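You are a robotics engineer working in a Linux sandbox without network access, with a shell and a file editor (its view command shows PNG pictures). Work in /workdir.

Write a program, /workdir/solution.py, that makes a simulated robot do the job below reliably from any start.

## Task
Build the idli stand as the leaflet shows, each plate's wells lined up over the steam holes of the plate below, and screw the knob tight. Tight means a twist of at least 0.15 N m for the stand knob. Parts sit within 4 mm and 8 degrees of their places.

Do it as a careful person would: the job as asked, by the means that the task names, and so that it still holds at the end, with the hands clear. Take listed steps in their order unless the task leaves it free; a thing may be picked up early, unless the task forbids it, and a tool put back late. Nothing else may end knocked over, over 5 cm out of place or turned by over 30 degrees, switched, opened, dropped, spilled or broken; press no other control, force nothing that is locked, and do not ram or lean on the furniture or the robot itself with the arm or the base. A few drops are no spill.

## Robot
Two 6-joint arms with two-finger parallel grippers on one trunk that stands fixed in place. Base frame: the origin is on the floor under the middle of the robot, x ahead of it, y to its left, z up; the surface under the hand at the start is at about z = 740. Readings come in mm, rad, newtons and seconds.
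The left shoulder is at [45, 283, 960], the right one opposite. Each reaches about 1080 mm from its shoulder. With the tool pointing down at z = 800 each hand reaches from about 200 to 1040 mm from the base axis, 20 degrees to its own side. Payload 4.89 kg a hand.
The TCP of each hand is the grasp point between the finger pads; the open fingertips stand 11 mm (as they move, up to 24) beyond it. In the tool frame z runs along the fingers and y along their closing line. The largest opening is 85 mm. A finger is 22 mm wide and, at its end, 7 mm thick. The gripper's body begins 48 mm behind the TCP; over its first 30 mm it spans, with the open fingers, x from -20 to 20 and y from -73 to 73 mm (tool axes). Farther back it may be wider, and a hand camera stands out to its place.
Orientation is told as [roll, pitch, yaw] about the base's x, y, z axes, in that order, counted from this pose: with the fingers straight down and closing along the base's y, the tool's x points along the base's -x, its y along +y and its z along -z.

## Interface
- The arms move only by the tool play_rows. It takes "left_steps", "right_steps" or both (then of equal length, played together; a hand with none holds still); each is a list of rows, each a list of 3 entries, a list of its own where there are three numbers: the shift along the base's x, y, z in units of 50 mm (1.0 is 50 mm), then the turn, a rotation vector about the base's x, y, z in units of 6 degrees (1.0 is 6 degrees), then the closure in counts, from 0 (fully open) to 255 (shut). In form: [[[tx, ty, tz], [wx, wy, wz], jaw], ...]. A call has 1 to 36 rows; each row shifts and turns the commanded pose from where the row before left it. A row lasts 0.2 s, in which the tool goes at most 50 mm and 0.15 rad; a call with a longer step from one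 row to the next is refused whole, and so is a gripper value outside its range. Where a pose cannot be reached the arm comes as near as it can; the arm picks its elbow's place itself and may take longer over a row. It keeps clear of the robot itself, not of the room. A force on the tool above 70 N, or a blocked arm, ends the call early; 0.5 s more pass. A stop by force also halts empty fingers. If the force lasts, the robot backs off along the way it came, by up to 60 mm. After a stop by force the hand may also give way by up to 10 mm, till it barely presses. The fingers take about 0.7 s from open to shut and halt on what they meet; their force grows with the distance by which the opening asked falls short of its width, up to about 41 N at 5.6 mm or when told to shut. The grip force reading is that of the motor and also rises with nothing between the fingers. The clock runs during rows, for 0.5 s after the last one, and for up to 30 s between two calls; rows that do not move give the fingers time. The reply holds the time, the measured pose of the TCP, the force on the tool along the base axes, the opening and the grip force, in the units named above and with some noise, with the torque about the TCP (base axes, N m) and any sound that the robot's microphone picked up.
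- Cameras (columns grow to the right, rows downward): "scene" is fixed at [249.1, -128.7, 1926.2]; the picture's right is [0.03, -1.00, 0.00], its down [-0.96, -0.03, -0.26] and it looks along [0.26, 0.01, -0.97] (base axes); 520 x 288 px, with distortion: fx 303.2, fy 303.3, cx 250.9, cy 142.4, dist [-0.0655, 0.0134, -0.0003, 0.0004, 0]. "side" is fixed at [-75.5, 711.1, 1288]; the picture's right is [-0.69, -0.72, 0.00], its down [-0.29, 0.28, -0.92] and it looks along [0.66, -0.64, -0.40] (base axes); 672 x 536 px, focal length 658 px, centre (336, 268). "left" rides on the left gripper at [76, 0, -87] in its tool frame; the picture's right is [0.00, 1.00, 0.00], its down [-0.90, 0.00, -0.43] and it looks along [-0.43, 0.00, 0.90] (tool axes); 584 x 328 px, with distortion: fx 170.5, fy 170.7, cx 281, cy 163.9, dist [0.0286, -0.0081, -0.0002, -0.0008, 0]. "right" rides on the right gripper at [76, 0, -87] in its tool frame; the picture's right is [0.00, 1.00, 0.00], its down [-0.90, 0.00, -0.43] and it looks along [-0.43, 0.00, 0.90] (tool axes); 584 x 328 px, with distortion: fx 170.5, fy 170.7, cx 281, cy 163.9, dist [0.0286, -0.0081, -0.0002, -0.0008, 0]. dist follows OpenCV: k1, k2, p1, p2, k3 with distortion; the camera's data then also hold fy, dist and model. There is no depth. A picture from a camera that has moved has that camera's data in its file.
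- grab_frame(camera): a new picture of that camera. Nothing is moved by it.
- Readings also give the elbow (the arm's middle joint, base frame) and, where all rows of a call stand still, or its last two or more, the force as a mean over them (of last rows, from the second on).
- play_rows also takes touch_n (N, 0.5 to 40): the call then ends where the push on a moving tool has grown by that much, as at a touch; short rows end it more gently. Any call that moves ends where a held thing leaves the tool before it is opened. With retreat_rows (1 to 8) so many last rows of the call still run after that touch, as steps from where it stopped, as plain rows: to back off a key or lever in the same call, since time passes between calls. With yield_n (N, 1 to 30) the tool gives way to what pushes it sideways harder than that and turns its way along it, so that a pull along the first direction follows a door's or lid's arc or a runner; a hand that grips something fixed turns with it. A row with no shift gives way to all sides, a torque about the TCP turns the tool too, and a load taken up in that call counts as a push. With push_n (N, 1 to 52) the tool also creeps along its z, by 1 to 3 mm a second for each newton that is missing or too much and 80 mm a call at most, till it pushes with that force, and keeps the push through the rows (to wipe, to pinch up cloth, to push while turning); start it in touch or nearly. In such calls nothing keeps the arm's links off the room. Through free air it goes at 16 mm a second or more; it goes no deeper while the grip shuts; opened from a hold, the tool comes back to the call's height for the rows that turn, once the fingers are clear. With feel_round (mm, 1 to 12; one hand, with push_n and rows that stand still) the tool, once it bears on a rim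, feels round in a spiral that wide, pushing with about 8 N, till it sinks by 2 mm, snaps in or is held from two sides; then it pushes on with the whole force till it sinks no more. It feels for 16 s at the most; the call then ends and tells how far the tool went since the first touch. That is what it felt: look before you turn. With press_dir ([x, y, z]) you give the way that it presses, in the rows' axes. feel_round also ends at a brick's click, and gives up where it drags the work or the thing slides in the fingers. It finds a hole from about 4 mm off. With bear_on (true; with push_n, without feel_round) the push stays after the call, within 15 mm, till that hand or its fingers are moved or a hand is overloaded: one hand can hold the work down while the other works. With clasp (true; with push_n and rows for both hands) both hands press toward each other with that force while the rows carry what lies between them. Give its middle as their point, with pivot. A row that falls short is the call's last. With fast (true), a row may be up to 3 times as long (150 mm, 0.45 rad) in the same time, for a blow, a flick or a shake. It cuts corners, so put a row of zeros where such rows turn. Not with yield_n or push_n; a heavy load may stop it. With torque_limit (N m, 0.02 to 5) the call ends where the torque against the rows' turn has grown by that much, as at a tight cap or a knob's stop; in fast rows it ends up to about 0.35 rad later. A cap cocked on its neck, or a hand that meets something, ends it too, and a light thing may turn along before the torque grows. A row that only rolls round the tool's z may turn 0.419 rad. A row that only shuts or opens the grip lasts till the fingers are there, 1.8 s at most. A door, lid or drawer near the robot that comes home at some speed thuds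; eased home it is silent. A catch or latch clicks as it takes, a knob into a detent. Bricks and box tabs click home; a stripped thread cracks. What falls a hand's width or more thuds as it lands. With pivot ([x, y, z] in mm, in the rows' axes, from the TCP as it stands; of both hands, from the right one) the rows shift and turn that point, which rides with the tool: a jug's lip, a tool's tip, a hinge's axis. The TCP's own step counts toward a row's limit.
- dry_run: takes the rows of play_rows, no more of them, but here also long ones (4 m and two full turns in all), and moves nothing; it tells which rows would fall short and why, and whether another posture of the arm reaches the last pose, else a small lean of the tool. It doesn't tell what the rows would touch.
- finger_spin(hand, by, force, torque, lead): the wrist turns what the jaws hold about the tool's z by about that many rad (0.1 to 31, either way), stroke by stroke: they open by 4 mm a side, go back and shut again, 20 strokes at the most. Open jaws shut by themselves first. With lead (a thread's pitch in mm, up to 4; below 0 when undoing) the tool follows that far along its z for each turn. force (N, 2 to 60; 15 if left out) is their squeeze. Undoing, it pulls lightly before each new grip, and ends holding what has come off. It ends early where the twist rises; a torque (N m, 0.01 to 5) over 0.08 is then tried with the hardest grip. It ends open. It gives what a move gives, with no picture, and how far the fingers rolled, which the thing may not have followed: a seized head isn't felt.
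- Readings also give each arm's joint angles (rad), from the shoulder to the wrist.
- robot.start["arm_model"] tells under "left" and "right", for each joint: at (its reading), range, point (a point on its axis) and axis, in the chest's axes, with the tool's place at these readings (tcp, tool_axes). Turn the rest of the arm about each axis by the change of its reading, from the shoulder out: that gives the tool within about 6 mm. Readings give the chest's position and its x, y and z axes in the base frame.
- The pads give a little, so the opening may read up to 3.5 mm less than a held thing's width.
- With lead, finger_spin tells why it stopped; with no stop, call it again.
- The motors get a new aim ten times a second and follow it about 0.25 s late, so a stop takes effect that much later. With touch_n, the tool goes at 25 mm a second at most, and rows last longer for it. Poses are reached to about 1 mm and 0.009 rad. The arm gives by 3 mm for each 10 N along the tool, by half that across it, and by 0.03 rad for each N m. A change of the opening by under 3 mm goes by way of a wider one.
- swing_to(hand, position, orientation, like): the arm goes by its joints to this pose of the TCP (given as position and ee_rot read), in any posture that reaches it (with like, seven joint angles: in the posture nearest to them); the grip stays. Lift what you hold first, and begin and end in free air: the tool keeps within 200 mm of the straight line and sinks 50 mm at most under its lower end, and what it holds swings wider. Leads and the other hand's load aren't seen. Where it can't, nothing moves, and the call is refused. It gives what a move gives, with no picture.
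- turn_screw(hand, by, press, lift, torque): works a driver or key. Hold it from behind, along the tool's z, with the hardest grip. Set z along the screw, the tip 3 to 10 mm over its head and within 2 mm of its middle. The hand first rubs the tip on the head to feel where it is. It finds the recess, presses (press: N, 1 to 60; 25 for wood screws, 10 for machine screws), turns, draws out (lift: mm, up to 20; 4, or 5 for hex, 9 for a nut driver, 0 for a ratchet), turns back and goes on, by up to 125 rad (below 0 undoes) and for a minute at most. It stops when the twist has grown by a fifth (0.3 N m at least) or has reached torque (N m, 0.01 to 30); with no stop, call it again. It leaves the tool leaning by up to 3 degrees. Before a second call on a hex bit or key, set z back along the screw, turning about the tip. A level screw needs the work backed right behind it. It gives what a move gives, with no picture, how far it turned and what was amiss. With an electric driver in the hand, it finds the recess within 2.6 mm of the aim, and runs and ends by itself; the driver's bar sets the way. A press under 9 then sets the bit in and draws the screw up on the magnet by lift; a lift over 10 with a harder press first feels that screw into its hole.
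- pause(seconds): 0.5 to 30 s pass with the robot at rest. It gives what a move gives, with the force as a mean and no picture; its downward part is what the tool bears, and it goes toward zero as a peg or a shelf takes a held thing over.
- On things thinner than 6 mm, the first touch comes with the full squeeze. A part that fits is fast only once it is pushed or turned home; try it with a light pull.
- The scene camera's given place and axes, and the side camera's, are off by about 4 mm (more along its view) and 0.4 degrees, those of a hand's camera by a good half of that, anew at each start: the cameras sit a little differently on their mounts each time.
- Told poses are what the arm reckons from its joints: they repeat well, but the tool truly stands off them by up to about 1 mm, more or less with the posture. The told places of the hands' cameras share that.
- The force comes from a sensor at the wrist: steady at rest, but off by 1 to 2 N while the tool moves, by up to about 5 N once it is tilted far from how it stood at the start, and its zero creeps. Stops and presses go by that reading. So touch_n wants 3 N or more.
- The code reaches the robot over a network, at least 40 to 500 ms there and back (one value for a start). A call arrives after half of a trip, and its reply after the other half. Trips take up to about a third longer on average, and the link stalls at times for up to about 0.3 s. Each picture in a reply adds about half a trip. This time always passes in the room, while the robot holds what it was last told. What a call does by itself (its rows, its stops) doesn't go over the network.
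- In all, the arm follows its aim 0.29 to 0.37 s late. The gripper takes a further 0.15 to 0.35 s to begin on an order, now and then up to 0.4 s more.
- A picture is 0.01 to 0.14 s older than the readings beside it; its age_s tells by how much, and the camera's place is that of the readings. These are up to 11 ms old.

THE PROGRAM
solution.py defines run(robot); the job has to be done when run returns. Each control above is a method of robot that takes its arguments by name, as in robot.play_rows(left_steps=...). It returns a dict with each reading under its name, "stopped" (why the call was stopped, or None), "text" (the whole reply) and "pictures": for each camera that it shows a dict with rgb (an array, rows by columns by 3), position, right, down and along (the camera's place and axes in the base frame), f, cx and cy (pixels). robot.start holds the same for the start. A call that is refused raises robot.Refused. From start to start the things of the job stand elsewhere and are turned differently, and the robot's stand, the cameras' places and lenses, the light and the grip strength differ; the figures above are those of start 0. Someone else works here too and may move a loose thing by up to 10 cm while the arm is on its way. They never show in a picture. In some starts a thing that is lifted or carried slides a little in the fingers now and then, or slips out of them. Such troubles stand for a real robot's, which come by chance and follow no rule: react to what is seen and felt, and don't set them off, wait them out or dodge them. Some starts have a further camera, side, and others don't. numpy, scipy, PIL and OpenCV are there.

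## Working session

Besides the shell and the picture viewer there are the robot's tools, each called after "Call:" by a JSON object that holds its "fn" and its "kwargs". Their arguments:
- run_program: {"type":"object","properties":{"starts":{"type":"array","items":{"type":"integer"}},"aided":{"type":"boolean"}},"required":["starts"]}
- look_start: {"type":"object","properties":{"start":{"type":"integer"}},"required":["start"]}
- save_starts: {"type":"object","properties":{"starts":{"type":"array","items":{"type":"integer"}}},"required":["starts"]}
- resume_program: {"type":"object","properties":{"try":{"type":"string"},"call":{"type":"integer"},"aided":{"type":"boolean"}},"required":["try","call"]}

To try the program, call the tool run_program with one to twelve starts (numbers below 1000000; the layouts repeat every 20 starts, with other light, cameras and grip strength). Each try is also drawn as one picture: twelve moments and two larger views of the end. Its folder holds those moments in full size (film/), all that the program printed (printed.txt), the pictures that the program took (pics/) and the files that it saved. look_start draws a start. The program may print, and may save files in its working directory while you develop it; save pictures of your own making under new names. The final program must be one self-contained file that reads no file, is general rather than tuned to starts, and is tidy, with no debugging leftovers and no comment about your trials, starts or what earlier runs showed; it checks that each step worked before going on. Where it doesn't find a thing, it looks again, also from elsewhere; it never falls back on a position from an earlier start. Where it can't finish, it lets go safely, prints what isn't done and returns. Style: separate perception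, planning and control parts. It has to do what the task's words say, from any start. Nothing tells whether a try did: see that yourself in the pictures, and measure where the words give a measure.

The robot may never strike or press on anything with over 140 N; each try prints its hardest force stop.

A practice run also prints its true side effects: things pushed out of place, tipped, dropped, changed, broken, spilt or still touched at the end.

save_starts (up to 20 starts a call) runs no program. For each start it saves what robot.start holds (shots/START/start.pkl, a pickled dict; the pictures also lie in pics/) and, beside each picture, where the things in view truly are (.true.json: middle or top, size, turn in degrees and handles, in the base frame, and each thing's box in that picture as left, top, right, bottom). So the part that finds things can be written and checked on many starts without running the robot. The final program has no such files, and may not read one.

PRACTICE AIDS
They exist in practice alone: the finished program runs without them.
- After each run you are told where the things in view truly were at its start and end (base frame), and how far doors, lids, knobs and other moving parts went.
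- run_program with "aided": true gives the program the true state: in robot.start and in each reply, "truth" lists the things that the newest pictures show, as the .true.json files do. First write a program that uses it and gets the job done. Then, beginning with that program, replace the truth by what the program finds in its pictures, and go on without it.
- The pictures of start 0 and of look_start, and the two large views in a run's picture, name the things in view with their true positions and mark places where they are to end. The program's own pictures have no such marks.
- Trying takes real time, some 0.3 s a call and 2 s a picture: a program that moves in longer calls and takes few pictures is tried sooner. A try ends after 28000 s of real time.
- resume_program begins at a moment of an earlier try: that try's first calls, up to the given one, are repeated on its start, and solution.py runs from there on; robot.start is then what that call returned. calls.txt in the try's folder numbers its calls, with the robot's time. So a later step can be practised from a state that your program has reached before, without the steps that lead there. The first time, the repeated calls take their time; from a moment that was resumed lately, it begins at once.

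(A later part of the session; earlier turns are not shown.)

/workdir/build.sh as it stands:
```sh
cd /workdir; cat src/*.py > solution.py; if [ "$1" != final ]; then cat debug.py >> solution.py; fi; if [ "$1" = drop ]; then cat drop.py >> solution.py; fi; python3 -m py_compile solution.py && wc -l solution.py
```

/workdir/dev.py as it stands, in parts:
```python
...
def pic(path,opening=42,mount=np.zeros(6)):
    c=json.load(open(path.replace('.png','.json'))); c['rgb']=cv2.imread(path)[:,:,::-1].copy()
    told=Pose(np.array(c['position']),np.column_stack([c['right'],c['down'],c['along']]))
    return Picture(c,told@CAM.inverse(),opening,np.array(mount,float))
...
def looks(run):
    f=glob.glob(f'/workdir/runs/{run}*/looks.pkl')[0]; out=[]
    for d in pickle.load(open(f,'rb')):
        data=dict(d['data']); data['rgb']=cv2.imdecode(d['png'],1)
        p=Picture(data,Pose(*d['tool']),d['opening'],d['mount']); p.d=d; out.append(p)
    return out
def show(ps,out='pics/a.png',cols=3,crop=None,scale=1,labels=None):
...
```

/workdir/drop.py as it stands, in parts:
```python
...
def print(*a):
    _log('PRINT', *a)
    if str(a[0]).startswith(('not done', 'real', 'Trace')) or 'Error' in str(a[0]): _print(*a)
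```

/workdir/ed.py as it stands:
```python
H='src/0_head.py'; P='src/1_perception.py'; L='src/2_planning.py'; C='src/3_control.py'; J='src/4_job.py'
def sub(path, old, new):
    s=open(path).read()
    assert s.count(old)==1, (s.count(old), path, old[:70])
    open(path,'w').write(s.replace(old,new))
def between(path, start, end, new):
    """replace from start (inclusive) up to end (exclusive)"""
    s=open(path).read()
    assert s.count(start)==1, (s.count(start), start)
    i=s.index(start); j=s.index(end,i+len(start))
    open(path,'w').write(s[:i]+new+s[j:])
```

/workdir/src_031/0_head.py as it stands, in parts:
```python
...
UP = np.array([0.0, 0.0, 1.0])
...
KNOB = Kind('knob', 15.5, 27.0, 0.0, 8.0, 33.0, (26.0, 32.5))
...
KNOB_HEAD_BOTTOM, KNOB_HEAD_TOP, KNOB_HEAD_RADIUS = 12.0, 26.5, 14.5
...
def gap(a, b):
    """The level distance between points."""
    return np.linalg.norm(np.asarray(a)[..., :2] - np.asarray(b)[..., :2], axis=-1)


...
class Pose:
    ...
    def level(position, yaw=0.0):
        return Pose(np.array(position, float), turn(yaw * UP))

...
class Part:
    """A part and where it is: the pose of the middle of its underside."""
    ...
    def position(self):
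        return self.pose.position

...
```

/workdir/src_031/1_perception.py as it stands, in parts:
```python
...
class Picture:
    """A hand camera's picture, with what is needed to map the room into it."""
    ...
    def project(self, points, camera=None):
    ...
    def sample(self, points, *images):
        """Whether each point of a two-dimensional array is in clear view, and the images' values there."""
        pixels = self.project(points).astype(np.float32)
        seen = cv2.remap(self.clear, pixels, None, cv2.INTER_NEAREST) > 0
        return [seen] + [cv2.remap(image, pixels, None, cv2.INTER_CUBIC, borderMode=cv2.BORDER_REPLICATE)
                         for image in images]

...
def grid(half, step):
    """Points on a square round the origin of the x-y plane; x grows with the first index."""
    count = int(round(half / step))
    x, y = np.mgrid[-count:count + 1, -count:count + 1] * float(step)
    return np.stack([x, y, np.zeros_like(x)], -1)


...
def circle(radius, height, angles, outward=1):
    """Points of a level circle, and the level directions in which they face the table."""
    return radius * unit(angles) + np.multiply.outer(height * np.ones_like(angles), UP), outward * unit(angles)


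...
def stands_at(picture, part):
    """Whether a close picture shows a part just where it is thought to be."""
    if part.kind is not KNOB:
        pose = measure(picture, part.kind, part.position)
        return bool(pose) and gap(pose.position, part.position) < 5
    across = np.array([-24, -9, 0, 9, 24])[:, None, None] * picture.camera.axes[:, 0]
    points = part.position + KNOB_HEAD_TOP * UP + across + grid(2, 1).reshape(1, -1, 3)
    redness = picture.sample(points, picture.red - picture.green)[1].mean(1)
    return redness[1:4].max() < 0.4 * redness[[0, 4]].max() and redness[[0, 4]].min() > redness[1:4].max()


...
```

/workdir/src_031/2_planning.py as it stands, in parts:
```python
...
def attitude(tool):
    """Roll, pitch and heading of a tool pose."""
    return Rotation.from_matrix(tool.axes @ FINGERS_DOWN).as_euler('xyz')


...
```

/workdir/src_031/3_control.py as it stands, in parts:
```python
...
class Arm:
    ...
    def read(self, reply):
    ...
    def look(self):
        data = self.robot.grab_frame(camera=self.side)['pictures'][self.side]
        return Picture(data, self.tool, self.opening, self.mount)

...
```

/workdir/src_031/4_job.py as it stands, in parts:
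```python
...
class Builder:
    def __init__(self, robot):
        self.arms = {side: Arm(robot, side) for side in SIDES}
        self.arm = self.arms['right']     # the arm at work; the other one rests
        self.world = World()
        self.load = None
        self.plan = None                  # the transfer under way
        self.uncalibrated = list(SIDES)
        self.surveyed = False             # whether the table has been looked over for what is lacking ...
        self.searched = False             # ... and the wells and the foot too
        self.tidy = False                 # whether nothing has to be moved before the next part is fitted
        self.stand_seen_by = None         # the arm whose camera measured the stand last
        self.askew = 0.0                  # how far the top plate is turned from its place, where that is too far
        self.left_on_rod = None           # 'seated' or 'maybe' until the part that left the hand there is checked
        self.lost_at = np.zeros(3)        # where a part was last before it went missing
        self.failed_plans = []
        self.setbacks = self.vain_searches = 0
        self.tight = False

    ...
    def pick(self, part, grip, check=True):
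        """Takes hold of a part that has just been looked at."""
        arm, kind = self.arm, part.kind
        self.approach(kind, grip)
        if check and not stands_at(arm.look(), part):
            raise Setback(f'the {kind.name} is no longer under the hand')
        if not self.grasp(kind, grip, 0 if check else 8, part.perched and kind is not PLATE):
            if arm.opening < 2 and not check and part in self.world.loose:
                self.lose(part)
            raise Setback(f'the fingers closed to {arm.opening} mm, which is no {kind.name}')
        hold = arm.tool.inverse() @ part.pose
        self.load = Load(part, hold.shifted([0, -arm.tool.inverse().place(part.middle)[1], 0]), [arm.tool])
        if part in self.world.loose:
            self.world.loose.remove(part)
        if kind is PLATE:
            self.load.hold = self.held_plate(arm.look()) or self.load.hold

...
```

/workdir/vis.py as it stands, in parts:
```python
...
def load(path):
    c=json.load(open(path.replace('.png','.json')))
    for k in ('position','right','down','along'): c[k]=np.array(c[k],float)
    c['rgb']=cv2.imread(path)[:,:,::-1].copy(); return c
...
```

```bash
cd /workdir && cat > t34.py <<'EOF'
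from dev import *
run='runs/031_start2231'
ps=[(f,pic(f)) for f in sorted(glob.glob(f'{run}/pics/*_right.png'))]
near=[(f,p) for f,p in ps if gap(p.tool.position,(699,-508,0))<30 and p.tool.position[2]<830]
out=[]
for f,p in near:
    pos=np.array([699,-508,740.])
    across = np.array([-24, -9, 0, 9, 24])[:, None, None] * p.camera.axes[:, 0]
    pts = pos + KNOB_HEAD_TOP * UP + across + grid(2, 1).reshape(1, -1, 3)
    r=p.sample(pts, p.red - p.green, p.green)
    print(f[-13:],p.tool.position,round(np.degrees(attitude(p.tool)[2])),r[1].mean(1).round(),r[2].mean(1).round())
    im=p.data['rgb'][:,:,::-1].copy()
    for q in p.project(pts.mean(1)): cv2.circle(im,tuple(np.rint(q).astype(int).tolist()),1,(255,0,0),-1)
    p.im=im; out.append(p)
sel=[0,1,len(out)//2,len(out)-3,len(out)-2,len(out)-1]
show([out[i] for i in sel],labels=[near[i][0][-13:] for i in sel],cols=3,crop=(150,20,420,260),scale=1.5)
EOF
python3 t34.py
```

```text
309_right.png [ 687.96 -506.61  803.5 ] -5 [ -6.  -5.  -5.  -8. -12.] [142.  67.  66. 136. 206.]
324_right.png [ 688.24 -508.46  803.12] 10 [-10.  -6.  -5.  -8.  -5.] [181.  65.  60. 122. 127.]
338_right.png [ 687.13 -504.27  803.7 ] -20 [11. -5. -6. -5. -9.] [ 44.  61.  61. 101. 160.]
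353_right.png [ 687.02 -505.16  804.11] -5 [ -7.  -5.  -4.  -7. -10.] [134.  60.  60. 118. 187.]
368_right.png [ 687.56 -508.63  803.71] 10 [-11.  -5.  -5.  -9.  -3.] [189.  68.  63. 129. 123.]
383_right.png [ 687.54 -503.64  803.99] -20 [ 13.  -5.  -6.  -7. -10.] [ 59.  74.  74. 119. 186.]
397_right.png [ 686.99 -506.32  804.05] -5 [ -6.  -4.  -5.  -7. -10.] [138.  62.  63. 123. 193.]
412_right.png [ 686.53 -507.38  804.07] 10 [-10.  -5.  -4.  -7.  -3.] [180.  64.  59. 113. 119.]
426_right.png [ 687.7  -504.98  804.12] -20 [14. -5. -5. -6. -8.] [ 51.  66.  66. 111. 171.]
441_right.png [ 687.16 -505.82  804.  ] -5 [ -7.  -6.  -6.  -8. -12.] [144.  67.  64. 134. 200.]
456_right.png [ 687.48 -507.5   804.6 ] 10 [-10.  -5.  -5.  -7.  -1.] [184.  64.  59. 107. 107.]
470_right.png [ 687.83 -503.31  804.78] -20 [13. -4. -5. -7. -8.] [ 40.  58.  59.  93. 151.]
485_right.png [ 686.01 -505.57  804.12] -5 [ -6.  -5.  -4.  -7. -10.] [130.  58.  57. 111. 184.]
499_right.png [ 686.28 -507.18  804.85] 10 [-11.  -5.  -5.  -8.  -1.] [189.  65.  59. 113. 109.]
514_right.png [ 686.12 -503.8   805.16] -19 [11. -5. -5. -6. -9.] [ 42.  59.  59.  97. 152.]
528_right.png [ 686.04 -507.01  804.97] -5 [ -7.  -5.  -5.  -8. -11.] [143.  67.  66. 139. 211.]
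```

View /workdir/pics/a.png

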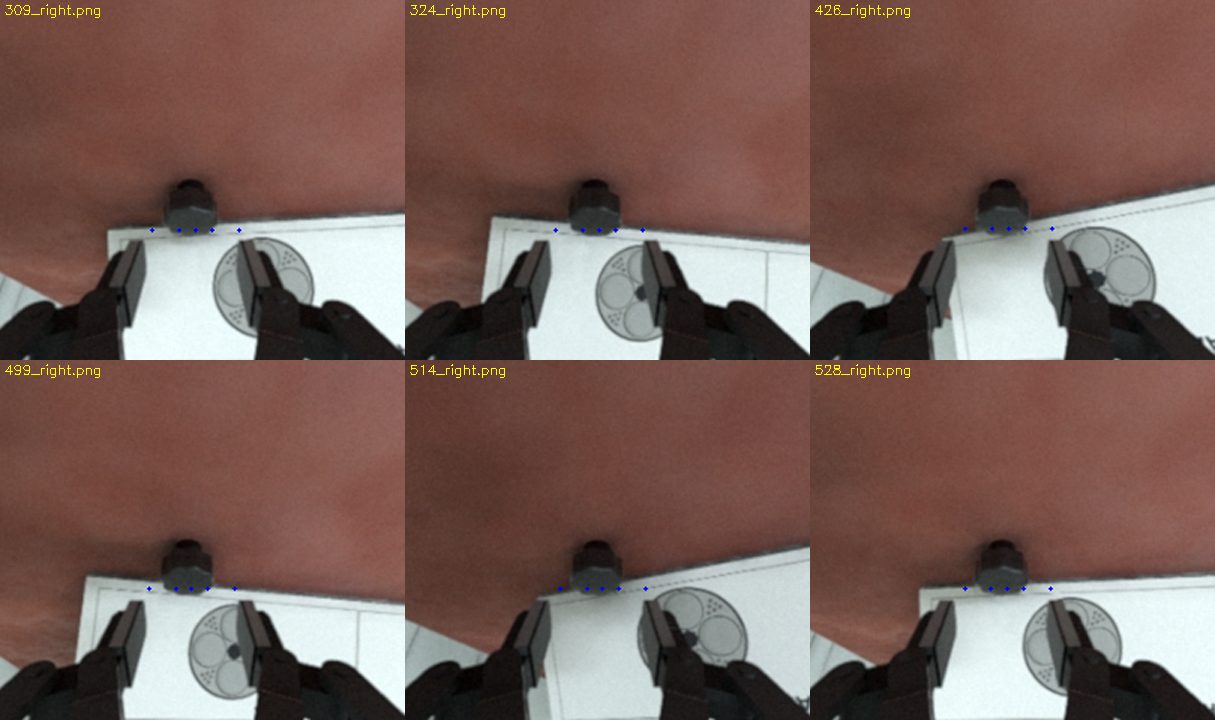

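```bash
cd /workdir && python3 - <<'EOF'
from ed import *
sub(P, '''    redness = picture.sample(points, picture.red - picture.green)[1].mean(1)
    return redness[1:4].max() < 0.4 * redness[[0, 4]].max() and redness[[0, 4]].min() > redness[1:4].max()
''', '''    redness, light = np.mean(picture.sample(points, picture.red - picture.green, picture.green)[1:], axis=2)
    stands_out = (redness[[0, 4]] > redness[1:4].max()) | (light[[0, 4]] > 1.4 * light[1:4].max())
    colourless = redness[1:4].max() < max(0.4 * redness[[0, 4]].max(), 0.1 * light[1:4].max())
    return colourless and stands_out.all()     # against the red table or the white leaflet
''')
sub(J, '''        if check and not stands_at(arm.look(), part):
''', '''        if check and gap(part.position, self.doubted) > 4 and not stands_at(arm.look(), part):
            self.doubted = part.position
''')
sub(J, '''        self.failed_plans = []
''', '''        self.doubted = np.zeros(3)        # where a close look found no part; seen there again, it is felt for
        self.failed_plans = []
''')
EOF
cat > t35.py <<'EOF'
from dev import *
new=stands_at
ns={}; exec(''.join(open(f).read() for f in sorted(glob.glob('src_031/*.py'))),ns)
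def old(p,part):
    across = np.array([-24, -9, 0, 9, 24])[:, None, None] * p.camera.axes[:, 0]
    points = part.position + KNOB_HEAD_TOP * UP + across + grid(2, 1).reshape(1, -1, 3)
    r = p.sample(points, p.red - p.green)[1].mean(1)
    return r[1:4].max() < 0.4 * r[[0, 4]].max() and r[[0, 4]].min() > r[1:4].max()
rows=[]
for f in sorted(glob.glob('runs/0[12]*/looks.pkl')):
    if not any(k in f for k in ('013_','016_','017_','019_','020_','021_')): continue
    for d in pickle.load(open(f,'rb')):
        if not d['tag'].endswith('fit_next/pick') or d['level']!=6 or 'loose' not in d: continue
        ks=[l for l in d['loose'] if l[0]=='knob']
        if not ks: continue
        data=dict(d['data']); data['rgb']=cv2.imdecode(d['png'],1); p=Picture(data,Pose(*d['tool']),d['opening'],d['mount'])
        k=Part(KNOB,Pose.level(ks[0][1])); away=[Part(KNOB,Pose.level(ks[0][1]+s*p.camera.axes[:,0])) for s in (-45,-20,20,45)]
        rows.append([old(p,k),new(p,k),np.mean([old(p,a) for a in away]),np.mean([new(p,a) for a in away])])
print(len(rows),'true old/new, false old/new',np.mean(rows,0))
ps=[pic(f) for f in sorted(glob.glob('runs/031_start2231/pics/*_right.png'))]
ps=[p for p in ps if gap(p.tool.position,(699,-508,0))<30 and p.tool.position[2]<830]
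print([int(new(p,Part(KNOB,Pose.level(np.array([696,-508,738.])-4.5*p.camera.axes[:,0])))) for p in ps])
EOF
python3 t35.py; sh build.sh final; python3 undef.py | tail -1; python3 smoke.py 021_start41 90 2>&1 | tail -2
```

```text
33 true old/new, false old/new [1. 1. 0. 0.]
[1, 1, 1, 1, 1, 1, 1, 1, 1, 1, 1, 1, 1, 1, 1, 1]
2129 solution.py
long []
setback: the spacer met no seat
limit
```

```bash
cd /workdir && cp solution.py sol_032.py && rm -rf src_032 && cp -r src src_032
```

```text
(no output)
```

Call:
{"fn": "run_program", "kwargs": {"starts": [3012,3033,3054,3075,3096,3117,3138,3159,3171,3188,3205,3221]}}

```text
start 3012: the program ran to its end; ended at 635 s after 330 calls; force stops 0; side effects: none; picture: runs/032_start3012/film.png
truly, at the start (base frame, mm): idli stand foot middle [548.0, 13.0, 811.0], turned -75.0 degrees; spacer middle [338.0, -117.0, 750.0], turned 97.0 degrees; four-well plate middle [808.0, 69.0, 754.0], turned 148.0 degrees; spacer middle [724.0, -523.0, 750.0], turned -104.0 degrees; four-well plate middle [558.0, -234.0, 754.0], turned 176.0 degrees; spacer middle [693.0, -107.0, 750.0], turned 63.0 degrees; four-well plate middle [632.0, 459.0, 754.0], turned 133.0 degrees; stand knob middle [367.0, -328.0, 753.0], turned 34.0 degrees; leaflet middle [883.0, -377.0, 873.0], turned -88.0 degrees
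truly, at the end (base frame, mm): idli stand foot middle [548.0, 10.0, 811.0], turned -74.0 degrees; spacer middle [549.0, 10.0, 798.0], turned 134.0 degrees; four-well plate middle [549.0, 10.0, 814.0], turned 151.0 degrees; spacer middle [548.0, 10.0, 838.0], turned -53.0 degrees; four-well plate middle [549.0, 10.0, 774.0], turned -164.0 degrees; spacer middle [549.0, 10.0, 758.0], turned 101.0 degrees; four-well plate middle [549.0, 10.0, 854.0], turned 106.0 degrees; stand knob middle [548.0, 10.0, 881.0], turned 20.0 degrees
spacer fitted, part 1 of 7
plate fitted, part 2 of 7
spacer fitted, part 3 of 7
plate fitted, part 4 of 7
spacer fitted, part 5 of 7
plate fitted, part 6 of 7
knob fitted, part 7 of 7
twist on the knob: 0.25 N m
the stand is built and its knob is tight

start 3033: the program ran to its end; ended at 1277 s after 943 calls; force stops 0; side effects: none; picture: runs/032_start3033/film.png
truly, at the start (base frame, mm): idli stand foot middle [576.0, -55.0, 811.0], turned -180.0 degrees; spacer middle [592.0, -563.0, 750.0], turned -26.0 degrees; four-well plate middle [677.0, 161.0, 754.0], turned -101.0 degrees; spacer middle [756.0, -281.0, 750.0], turned 5.0 degrees; four-well plate middle [561.0, -327.0, 754.0], turned -96.0 degrees; spacer middle [705.0, -229.0, 750.0], turned 160.0 degrees; four-well plate middle [871.0, 397.0, 754.0], turned 78.0 degrees; stand knob middle [699.0, -486.0, 753.0], turned -49.0 degrees; leaflet middle [887.0, -452.0, 873.0], turned -90.0 degrees
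truly, at the end (base frame, mm): idli stand foot middle [574.0, -62.0, 811.0], turned 180.0 degrees; spacer middle [574.0, -62.0, 838.0], turned 53.0 degrees; four-well plate middle [574.0, -62.0, 774.0], turned -90.0 degrees; spacer middle [574.0, -62.0, 798.0], turned -92.0 degrees; four-well plate middle [574.0, -62.0, 814.0], turned -44.0 degrees; spacer middle [575.0, -62.0, 758.0], turned -100.0 degrees; four-well plate middle [574.0, -62.0, 854.0], turned 2.0 degrees; stand knob middle [574.0, -62.0, 881.0], turned -32.0 degrees
setback: a part slipped out of the right hand
picking up a spacer before going on
picking up a spacer before going on
setback: a part slipped out of the right hand
setback: a part slipped out of the right hand
spacer fitted, part 1 of 7
plate fitted, part 2 of 7
setback: a part slipped out of the right hand
setback: a part slipped out of the right hand
picking up a spacer before going on
picking up a spacer before going on
setback: a part slipped out of the right hand
picking up a spacer before going on
picking up a spacer before going on
spacer fitted, part 3 of 7
setback: a part slipped out of the right hand
setback: a part slipped out of the right hand
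plate fitted, part 4 of 7
spacer fitted, part 5 of 7
plate fitted, part 6 of 7
setback: the knob did not find the rod
knob fitted, part 7 of 7
twist on the knob: 0.21 N m
the stand is built and its knob is tight

start 3054: the program ran to its end; ended at 622 s after 351 calls; force stops 0; side effects: none; picture: runs/032_start3054/film.png
truly, at the start (base frame, mm): idli stand foot middle [530.0, -3.0, 811.0], turned 7.0 degrees; spacer middle [693.0, -433.0, 750.0], turned 32.0 degrees; four-well plate middle [730.0, 207.0, 754.0], turned -85.0 degrees; spacer middle [797.0, -316.0, 750.0], turned 93.0 degrees; four-well plate middle [624.0, -259.0, 754.0], turned -39.0 degrees; spacer middle [784.0, -461.0, 750.0], turned -155.0 degrees; four-well plate middle [834.0, 475.0, 754.0], turned -121.0 degrees; stand knob middle [803.0, -267.0, 753.0], turned -120.0 degrees; leaflet middle [967.0, -299.0, 873.0], turned -90.0 degrees
truly, at the end (base frame, mm): idli stand foot middle [529.0, 2.0, 811.0], turned 13.0 degrees; spacer middle [529.0, 3.0, 798.0], turned 77.0 degrees; four-well plate middle [530.0, 3.0, 814.0], turned -126.0 degrees; spacer middle [529.0, 3.0, 758.0], turned 70.0 degrees; four-well plate middle [530.0, 3.0, 774.0], turned 10.0 degrees; spacer middle [529.0, 3.0, 838.0], turned -111.0 degrees; four-well plate middle [530.0, 3.0, 854.0], turned -170.0 degrees; stand knob middle [529.0, 2.0, 881.0], turned -132.0 degrees
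spacer fitted, part 1 of 7
plate fitted, part 2 of 7
spacer fitted, part 3 of 7
plate fitted, part 4 of 7
spacer fitted, part 5 of 7
plate fitted, part 6 of 7
knob fitted, part 7 of 7
twist on the knob: 0.26 N m
the stand is built and its knob is tight

start 3075: the program ran to its end; ended at 693 s after 440 calls; force stops 0; side effects: none; picture: runs/032_start3075/film.png
truly, at the start (base frame, mm): idli stand foot middle [642.0, -125.0, 811.0], turned -52.0 degrees; spacer middle [500.0, -248.0, 750.0], turned -128.0 degrees; four-well plate middle [494.0, 127.0, 754.0], turned 78.0 degrees; spacer middle [649.0, -577.0, 750.0], turned -100.0 degrees; four-well plate middle [437.0, -555.0, 754.0], turned -126.0 degrees; spacer middle [686.0, -343.0, 750.0], turned 172.0 degrees; four-well plate middle [794.0, 249.0, 754.0], turned 11.0 degrees; stand knob middle [751.0, -361.0, 753.0], turned -179.0 degrees; leaflet middle [901.0, -329.0, 873.0], turned -86.0 degrees
truly, at the end (base frame, mm): idli stand foot middle [642.0, -128.0, 811.0], turned -52.0 degrees; spacer middle [642.0, -128.0, 758.0], turned -55.0 degrees; four-well plate middle [643.0, -129.0, 774.0], turned 36.0 degrees; spacer middle [642.0, -128.0, 838.0], turned -24.0 degrees; four-well plate middle [642.0, -129.0, 854.0], turned -55.0 degrees; spacer middle [642.0, -129.0, 798.0], turned -167.0 degrees; four-well plate middle [642.0, -129.0, 814.0], turned -10.0 degrees; stand knob middle [642.0, -128.0, 881.0], turned 152.0 degrees
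setback: a part slipped out of the right hand
picking up a spacer before going on
setback: a part slipped out of the right hand
spacer fitted, part 1 of 7
plate fitted, part 2 of 7
spacer fitted, part 3 of 7
plate fitted, part 4 of 7
spacer fitted, part 5 of 7
plate fitted, part 6 of 7
knob fitted, part 7 of 7
twist on the knob: 0.29 N m
the stand is built and its knob is tight

start 3096: the program ran to its end; ended at 734 s after 427 calls; force stops 0; side effects: none; picture: runs/032_start3096/film.png
truly, at the start (base frame, mm): idli stand foot middle [701.0, -67.0, 811.0], turned -8.0 degrees; spacer middle [764.0, -452.0, 750.0], turned -122.0 degrees; four-well plate middle [522.0, 225.0, 754.0], turned 99.0 degrees; spacer middle [694.0, -383.0, 750.0], turned -137.0 degrees; four-well plate middle [519.0, -361.0, 754.0], turned 146.0 degrees; spacer middle [874.0, -162.0, 750.0], turned -69.0 degrees; four-well plate middle [939.0, 243.0, 754.0], turned -174.0 degrees; stand knob middle [763.0, -233.0, 753.0], turned -158.0 degrees; leaflet middle [1008.0, -336.0, 873.0], turned -91.0 degrees
truly, at the end (base frame, mm): idli stand foot middle [704.0, -69.0, 811.0], turned -8.0 degrees; spacer middle [703.0, -70.0, 838.0], turned -92.0 degrees; four-well plate middle [704.0, -70.0, 854.0], turned 81.0 degrees; spacer middle [703.0, -70.0, 798.0], turned -111.0 degrees; four-well plate middle [704.0, -70.0, 774.0], turned 171.0 degrees; spacer middle [704.0, -69.0, 758.0], turned -48.0 degrees; four-well plate middle [703.0, -69.0, 814.0], turned 126.0 degrees; stand knob middle [704.0, -69.0, 881.0], turned 123.0 degrees
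spacer fitted, part 1 of 7
plate fitted, part 2 of 7
spacer fitted, part 3 of 7
plate fitted, part 4 of 7
turning the top plate, which is 5 degrees off
spacer fitted, part 5 of 7
setback: a part slipped out of the left hand
plate fitted, part 6 of 7
knob fitted, part 7 of 7
twist on the knob: 0.29 N m
the stand is built and its knob is tight

start 3117: the program ran to its end; ended at 738 s after 407 calls; force stops 0; side effects: none; picture: runs/032_start3117/film.png
truly, at the start (base frame, mm): idli stand foot middle [515.0, -146.0, 811.0], turned -108.0 degrees; spacer middle [640.0, -468.0, 750.0], turned -73.0 degrees; four-well plate middle [465.0, 148.0, 754.0], turned -144.0 degrees; spacer middle [525.0, -604.0, 750.0], turned 60.0 degrees; four-well plate middle [489.0, -406.0, 754.0], turned -22.0 degrees; spacer middle [723.0, -264.0, 750.0], turned -134.0 degrees; four-well plate middle [781.0, 34.0, 754.0], turned 13.0 degrees; stand knob middle [726.0, -166.0, 753.0], turned -13.0 degrees; leaflet middle [865.0, -477.0, 873.0], turned -88.0 degrees
truly, at the end (base frame, mm): idli stand foot middle [514.0, -152.0, 811.0], turned -108.0 degrees; spacer middle [514.0, -152.0, 798.0], turned -36.0 degrees; four-well plate middle [514.0, -151.0, 814.0], turned -155.0 degrees; spacer middle [514.0, -152.0, 838.0], turned 132.0 degrees; four-well plate middle [514.0, -152.0, 774.0], turned 71.0 degrees; spacer middle [514.0, -152.0, 758.0], turned -139.0 degrees; four-well plate middle [514.0, -151.0, 854.0], turned -18.0 degrees; stand knob middle [514.0, -152.0, 881.0], turned -99.0 degrees
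spacer fitted, part 1 of 7
plate fitted, part 2 of 7
spacer fitted, part 3 of 7
setback: a part slipped out of the right hand
plate fitted, part 4 of 7
spacer fitted, part 5 of 7
plate fitted, part 6 of 7
knob fitted, part 7 of 7
twist on the knob: 0.28 N m
the stand is built and its knob is tight

start 3138: the program ran to its end; ended at 656 s after 435 calls; force stops 0; side effects: none; picture: runs/032_start3138/film.png
truly, at the start (base frame, mm): idli stand foot middle [489.0, 60.0, 811.0], turned 126.0 degrees; spacer middle [754.0, -434.0, 750.0], turned 156.0 degrees; four-well plate middle [755.0, 76.0, 754.0], turned 168.0 degrees; spacer middle [810.0, -266.0, 750.0], turned -82.0 degrees; four-well plate middle [516.0, -250.0, 754.0], turned -95.0 degrees; spacer middle [757.0, -153.0, 750.0], turned 63.0 degrees; four-well plate middle [735.0, 385.0, 754.0], turned 27.0 degrees; stand knob middle [681.0, -220.0, 753.0], turned -127.0 degrees
truly, at the end (base frame, mm): idli stand foot middle [485.0, 62.0, 811.0], turned 126.0 degrees; spacer middle [484.0, 61.0, 838.0], turned -156.0 degrees; four-well plate middle [485.0, 62.0, 774.0], turned 126.0 degrees; spacer middle [485.0, 62.0, 798.0], turned 61.0 degrees; four-well plate middle [484.0, 62.0, 814.0], turned -9.0 degrees; spacer middle [485.0, 62.0, 758.0], turned 80.0 degrees; four-well plate middle [484.0, 62.0, 854.0], turned 38.0 degrees; stand knob middle [485.0, 62.0, 881.0], turned -145.0 degrees
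spacer fitted, part 1 of 7
plate fitted, part 2 of 7
setback: a part slipped out of the right hand
picking up a spacer before going on
spacer fitted, part 3 of 7
plate fitted, part 4 of 7
spacer fitted, part 5 of 7
plate fitted, part 6 of 7
knob fitted, part 7 of 7
twist on the knob: 0.30 N m
the stand is built and its knob is tight

start 3159: the program ran to its end; ended at 564 s after 356 calls; force stops 0; side effects: none; picture: runs/032_start3159/film.png
truly, at the start (base frame, mm): idli stand foot middle [627.0, 28.0, 811.0], turned -89.0 degrees; spacer middle [637.0, -407.0, 750.0], turned 6.0 degrees; four-well plate middle [774.0, 246.0, 754.0], turned 67.0 degrees; spacer middle [406.0, -195.0, 750.0], turned 143.0 degrees; four-well plate middle [585.0, -164.0, 754.0], turned -92.0 degrees; spacer middle [699.0, -410.0, 750.0], turned 159.0 degrees; four-well plate middle [770.0, 484.0, 754.0], turned -4.0 degrees; stand knob middle [715.0, -103.0, 753.0], turned -8.0 degrees; leaflet middle [896.0, -134.0, 873.0], turned -95.0 degrees
truly, at the end (base frame, mm): idli stand foot middle [630.0, 22.0, 811.0], turned -90.0 degrees; spacer middle [630.0, 21.0, 798.0], turned 43.0 degrees; four-well plate middle [630.0, 22.0, 814.0], turned 42.0 degrees; spacer middle [630.0, 22.0, 758.0], turned 167.0 degrees; four-well plate middle [630.0, 22.0, 774.0], turned -92.0 degrees; spacer middle [630.0, 21.0, 838.0], turned -165.0 degrees; four-well plate middle [630.0, 21.0, 854.0], turned -92.0 degrees; stand knob middle [630.0, 22.0, 881.0], turned -106.0 degrees
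spacer fitted, part 1 of 7
plate fitted, part 2 of 7
spacer fitted, part 3 of 7
plate fitted, part 4 of 7
spacer fitted, part 5 of 7
plate fitted, part 6 of 7
knob fitted, part 7 of 7
twist on the knob: 0.38 N m
the stand is built and its knob is tight

start 3171: the program ran to its end; ended at 494 s after 339 calls; force stops 0; side effects: none; picture: runs/032_start3171/film.png
truly, at the start (base frame, mm): idli stand foot middle [498.0, -68.0, 811.0], turned -85.0 degrees; spacer middle [491.0, -460.0, 750.0], turned 156.0 degrees; four-well plate middle [427.0, 157.0, 754.0], turned 95.0 degrees; spacer middle [282.0, -443.0, 750.0], turned -179.0 degrees; four-well plate middle [466.0, -330.0, 754.0], turned 8.0 degrees; spacer middle [630.0, -437.0, 750.0], turned 81.0 degrees; four-well plate middle [759.0, -3.0, 754.0], turned -13.0 degrees; stand knob middle [699.0, -508.0, 753.0], turned -8.0 degrees; leaflet middle [830.0, -363.0, 873.0], turned -90.0 degrees
truly, at the end (base frame, mm): idli stand foot middle [504.0, -65.0, 811.0], turned -86.0 degrees; spacer middle [505.0, -65.0, 758.0], turned -109.0 degrees; four-well plate middle [505.0, -65.0, 774.0], turned 94.0 degrees; spacer middle [505.0, -65.0, 838.0], turned -8.0 degrees; four-well plate middle [505.0, -65.0, 854.0], turned 4.0 degrees; spacer middle [504.0, -65.0, 798.0], turned 79.0 degrees; four-well plate middle [505.0, -65.0, 814.0], turned -42.0 degrees; stand knob middle [504.0, -65.0, 881.0], turned -41.0 degrees
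spacer fitted, part 1 of 7
plate fitted, part 2 of 7
spacer fitted, part 3 of 7
plate fitted, part 4 of 7
spacer fitted, part 5 of 7
plate fitted, part 6 of 7
knob fitted, part 7 of 7
twist on the knob: 0.28 N m
the stand is built and its knob is tight

start 3188: the program ran to its end; ended at 572 s after 405 calls; force stops 0; side effects: none; picture: runs/032_start3188/film.png
truly, at the start (base frame, mm): idli stand foot middle [649.0, -62.0, 811.0], turned -82.0 degrees; spacer middle [472.0, -368.0, 750.0], turned -93.0 degrees; four-well plate middle [704.0, 158.0, 754.0], turned 99.0 degrees; spacer middle [345.0, -301.0, 750.0], turned 60.0 degrees; four-well plate middle [648.0, -305.0, 754.0], turned -102.0 degrees; spacer middle [814.0, -391.0, 750.0], turned -21.0 degrees; four-well plate middle [808.0, 409.0, 754.0], turned -115.0 degrees; stand knob middle [814.0, -162.0, 753.0], turned -81.0 degrees
truly, at the end (base frame, mm): idli stand foot middle [652.0, -66.0, 811.0], turned -83.0 degrees; spacer middle [651.0, -66.0, 758.0], turned -2.0 degrees; four-well plate middle [652.0, -66.0, 774.0], turned 97.0 degrees; spacer middle [651.0, -66.0, 838.0], turned 86.0 degrees; four-well plate middle [652.0, -66.0, 814.0], turned -37.0 degrees; spacer middle [652.0, -66.0, 798.0], turned -11.0 degrees; four-well plate middle [652.0, -66.0, 854.0], turned -171.0 degrees; stand knob middle [652.0, -66.0, 881.0], turned -146.0 degrees
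spacer fitted, part 1 of 7
plate fitted, part 2 of 7
spacer fitted, part 3 of 7
setback: the plate has slid in the fingers
setback: the plate is no longer under the hand
plate fitted, part 4 of 7
spacer fitted, part 5 of 7
plate fitted, part 6 of 7
knob fitted, part 7 of 7
twist on the knob: 0.25 N m
the stand is built and its knob is tight

start 3205: the program ran to its end; ended at 788 s after 547 calls; force stops 0; side effects: none; picture: runs/032_start3205/film.png
truly, at the start (base frame, mm): idli stand foot middle [926.0, 159.0, 811.0], turned -174.0 degrees; spacer middle [849.0, -464.0, 750.0], turned 112.0 degrees; four-well plate middle [572.0, 84.0, 754.0], turned -116.0 degrees; spacer middle [722.0, -301.0, 750.0], turned 131.0 degrees; four-well plate middle [680.0, -488.0, 754.0], turned 49.0 degrees; spacer middle [494.0, -274.0, 750.0], turned -19.0 degrees; four-well plate middle [859.0, 393.0, 754.0], turned 91.0 degrees; stand knob middle [800.0, -26.0, 753.0], turned 154.0 degrees; leaflet middle [1003.0, -354.0, 873.0], turned -94.0 degrees
truly, at the end (base frame, mm): idli stand foot middle [884.0, 142.0, 811.0], turned -175.0 degrees; spacer middle [884.0, 142.0, 838.0], turned 51.0 degrees; four-well plate middle [884.0, 142.0, 814.0], turned -130.0 degrees; spacer middle [884.0, 142.0, 758.0], turned 169.0 degrees; four-well plate middle [885.0, 141.0, 854.0], turned 96.0 degrees; spacer middle [884.0, 142.0, 798.0], turned 47.0 degrees; four-well plate middle [884.0, 142.0, 774.0], turned 95.0 degrees; stand knob middle [884.0, 142.0, 881.0], turned 101.0 degrees
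moving a foot before going on
spacer fitted, part 1 of 7
plate fitted, part 2 of 7
turning the top plate, which is 7 degrees off
setback: a part slipped out of the left hand
spacer fitted, part 3 of 7
plate fitted, part 4 of 7
setback: a part slipped out of the right hand
moving a foot before going on
spacer fitted, part 5 of 7
setback: a part slipped out of the right hand
plate fitted, part 6 of 7
knob fitted, part 7 of 7
twist on the knob: 0.33 N m
the stand is built and its knob is tight

start 3221: the program ran to its end; ended at 518 s after 354 calls; force stops 0; side effects: none; picture: runs/032_start3221/film.png
truly, at the start (base frame, mm): idli stand foot middle [610.0, 304.0, 811.0], turned -152.0 degrees; spacer middle [780.0, -378.0, 750.0], turned -97.0 degrees; four-well plate middle [871.0, 115.0, 754.0], turned -63.0 degrees; spacer middle [651.0, -446.0, 750.0], turned -132.0 degrees; four-well plate middle [678.0, -204.0, 754.0], turned -88.0 degrees; spacer middle [601.0, -341.0, 750.0], turned -134.0 degrees; four-well plate middle [964.0, 431.0, 754.0], turned -104.0 degrees; stand knob middle [836.0, -147.0, 753.0], turned -70.0 degrees
truly, at the end (base frame, mm): idli stand foot middle [612.0, 307.0, 811.0], turned -152.0 degrees; spacer middle [611.0, 307.0, 798.0], turned -45.0 degrees; four-well plate middle [612.0, 306.0, 774.0], turned -63.0 degrees; spacer middle [611.0, 307.0, 838.0], turned -73.0 degrees; four-well plate middle [612.0, 307.0, 854.0], turned -62.0 degrees; spacer middle [612.0, 307.0, 758.0], turned -100.0 degrees; four-well plate middle [612.0, 306.0, 814.0], turned -109.0 degrees; stand knob middle [612.0, 307.0, 881.0], turned -69.0 degrees
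spacer fitted, part 1 of 7
plate fitted, part 2 of 7
spacer fitted, part 3 of 7
plate fitted, part 4 of 7
spacer fitted, part 5 of 7
plate fitted, part 6 of 7
knob fitted, part 7 of 7
twist on the knob: 0.25 N m
the stand is built and its knob is tight
```

```bash
cd /workdir && cmp solution.py sol_032.py && echo same && wc -l solution.py && ls && grep -n -i -E "open\(|truth|pickle|imwrite|\.save\(|start [0-9]|debug|trial" solution.py
```

```text
same
2129 solution.py
__pycache__
a.txt
b.txt
base.py
build.sh
debug.py
dev.py
drop.py
e1.py
e10.py
e2.py
e3.py
e4.py
e5.py
e6.py
e7.py
e8.py
e9.py
ed.py
kin.py
lg.py
lg2.py
m1.py
m2.py
m3.py
mount0.npy
movetest.py
o1.txt
o2.txt
pics
runs
shots
slips.py
smoke.py
smoke2.py
sol_013.py
sol_016.py
sol_022.py
sol_031.py
sol_032.py
solution.py
src
src_013
src_016
src_017
src_020
src_021
src_031
src_032
start0
t1.py
t10.py
t11.py
t12.py
t13.py
t14.py
t15.py
t16.py
t17.py
t18.py
t19.py
t2.py
t20.py
t21.py
t22.py
t23.py
t24.py
t25.pkl
t25.py
t26.py
t27.py
t28.py
t29.py
t3.py
t30.py
t31.py
t32.py
t33.py
t34.py
t35.py
t4.py
t5.py
t6.py
t7.py
t8.py
t9.py
tab.py
tighttest.py
undef.py
vis.py
x.npy
```

```bash
cd /workdir && ls -dt */ | head -20; find . -maxdepth 3 -newer sol_032.py -name "*.png" | head -30
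```

```text
runs/
src_032/
__pycache__/
src_031/
src_021/
src_020/
src_017/
src_016/
src_013/
src/
pics/
shots/
start0/
```

```bash
cd /workdir && ls -t runs | head -15; d=$(ls -t runs | head -1); ls runs/$d | head -30
```

```text
032_start3033
032_start3205
032_start3096
032_start3117
032_start3054
032_start3075
032_start3138
032_start3012
032_start3159
032_start3188
032_start3221
032_start3171
031_start2000
031_start2231
031_start2084
calls.txt
film
film.png
pics
printed.txt
solution.py
```

View /workdir/runs/032_start3033/film.png

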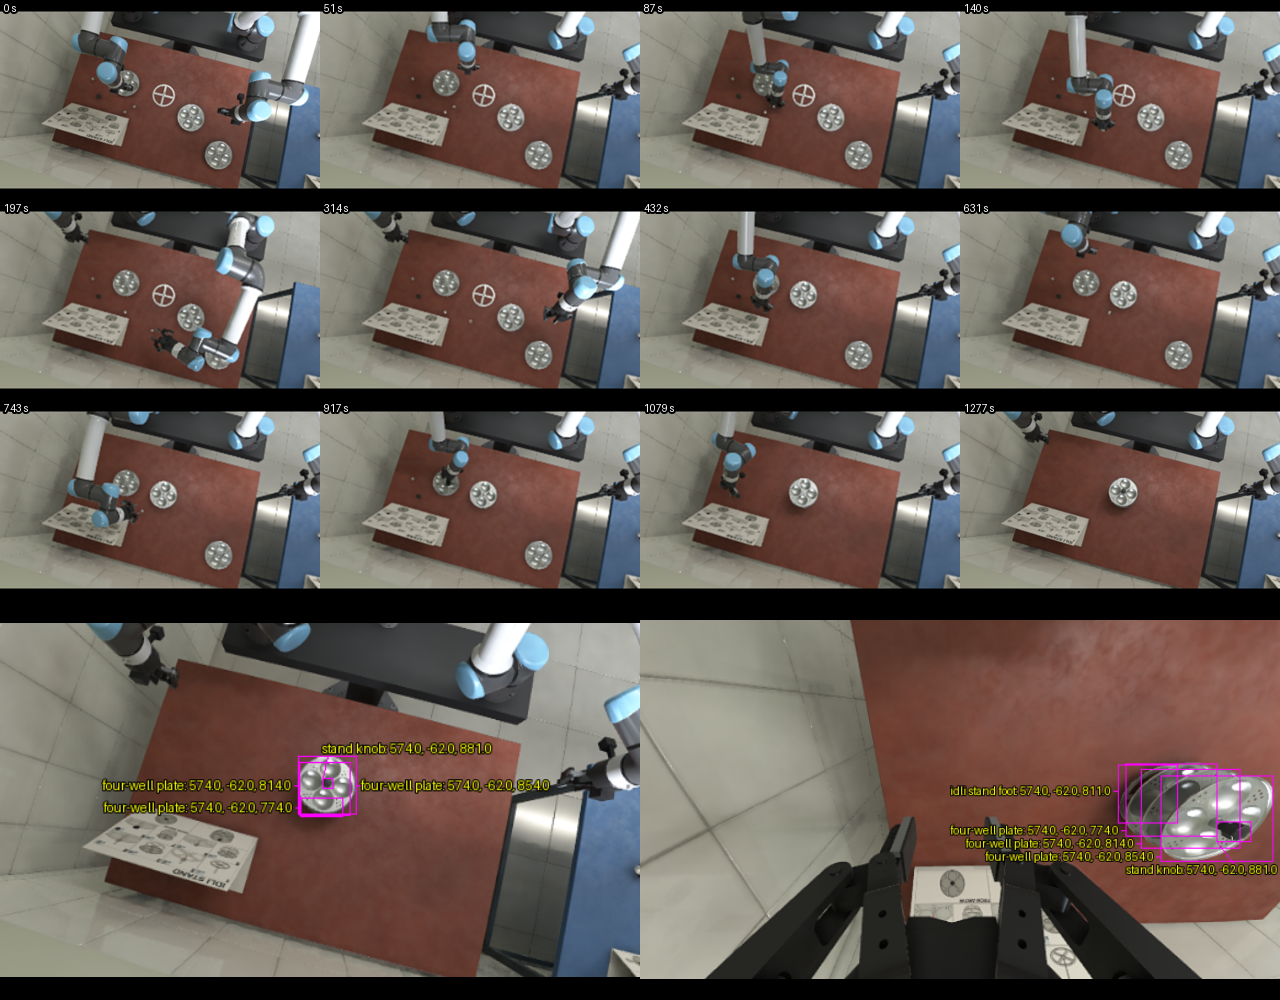

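```bash
cd /workdir && cat runs/032_start3033/printed.txt | tail -40; for d in runs/032_*; do echo $d; tail -2 $d/printed.txt; done
```

```text
setback: a part slipped out of the right hand
picking up a spacer before going on
picking up a spacer before going on
setback: a part slipped out of the right hand
setback: a part slipped out of the right hand
spacer fitted, part 1 of 7
plate fitted, part 2 of 7
setback: a part slipped out of the right hand
setback: a part slipped out of the right hand
picking up a spacer before going on
picking up a spacer before going on
setback: a part slipped out of the right hand
picking up a spacer before going on
picking up a spacer before going on
spacer fitted, part 3 of 7
setback: a part slipped out of the right hand
setback: a part slipped out of the right hand
plate fitted, part 4 of 7
spacer fitted, part 5 of 7
plate fitted, part 6 of 7
setback: the knob did not find the rod
knob fitted, part 7 of 7
twist on the knob: 0.21 N m
the stand is built and its knob is tight
runs/032_start3012
twist on the knob: 0.25 N m
the stand is built and its knob is tight
runs/032_start3033
twist on the knob: 0.21 N m
the stand is built and its knob is tight
runs/032_start3054
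twist on the knob: 0.26 N m
the stand is built and its knob is tight
runs/032_start3075
twist on the knob: 0.29 N m
the stand is built and its knob is tight
runs/032_start3096
twist on the knob: 0.29 N m
the stand is built and its knob is tight
runs/032_start3117
twist on the knob: 0.28 N m
the stand is built and its knob is tight
runs/032_start3138
twist on the knob: 0.30 N m
the stand is built and its knob is tight
runs/032_start3159
twist on the knob: 0.38 N m
the stand is built and its knob is tight
runs/032_start3171
twist on the knob: 0.28 N m
the stand is built and its knob is tight
runs/032_start3188
twist on the knob: 0.25 N m
the stand is built and its knob is tight
runs/032_start3205
twist on the knob: 0.33 N m
the stand is built and its knob is tight
runs/032_start3221
twist on the knob: 0.25 N m
the stand is built and its knob is tight
```

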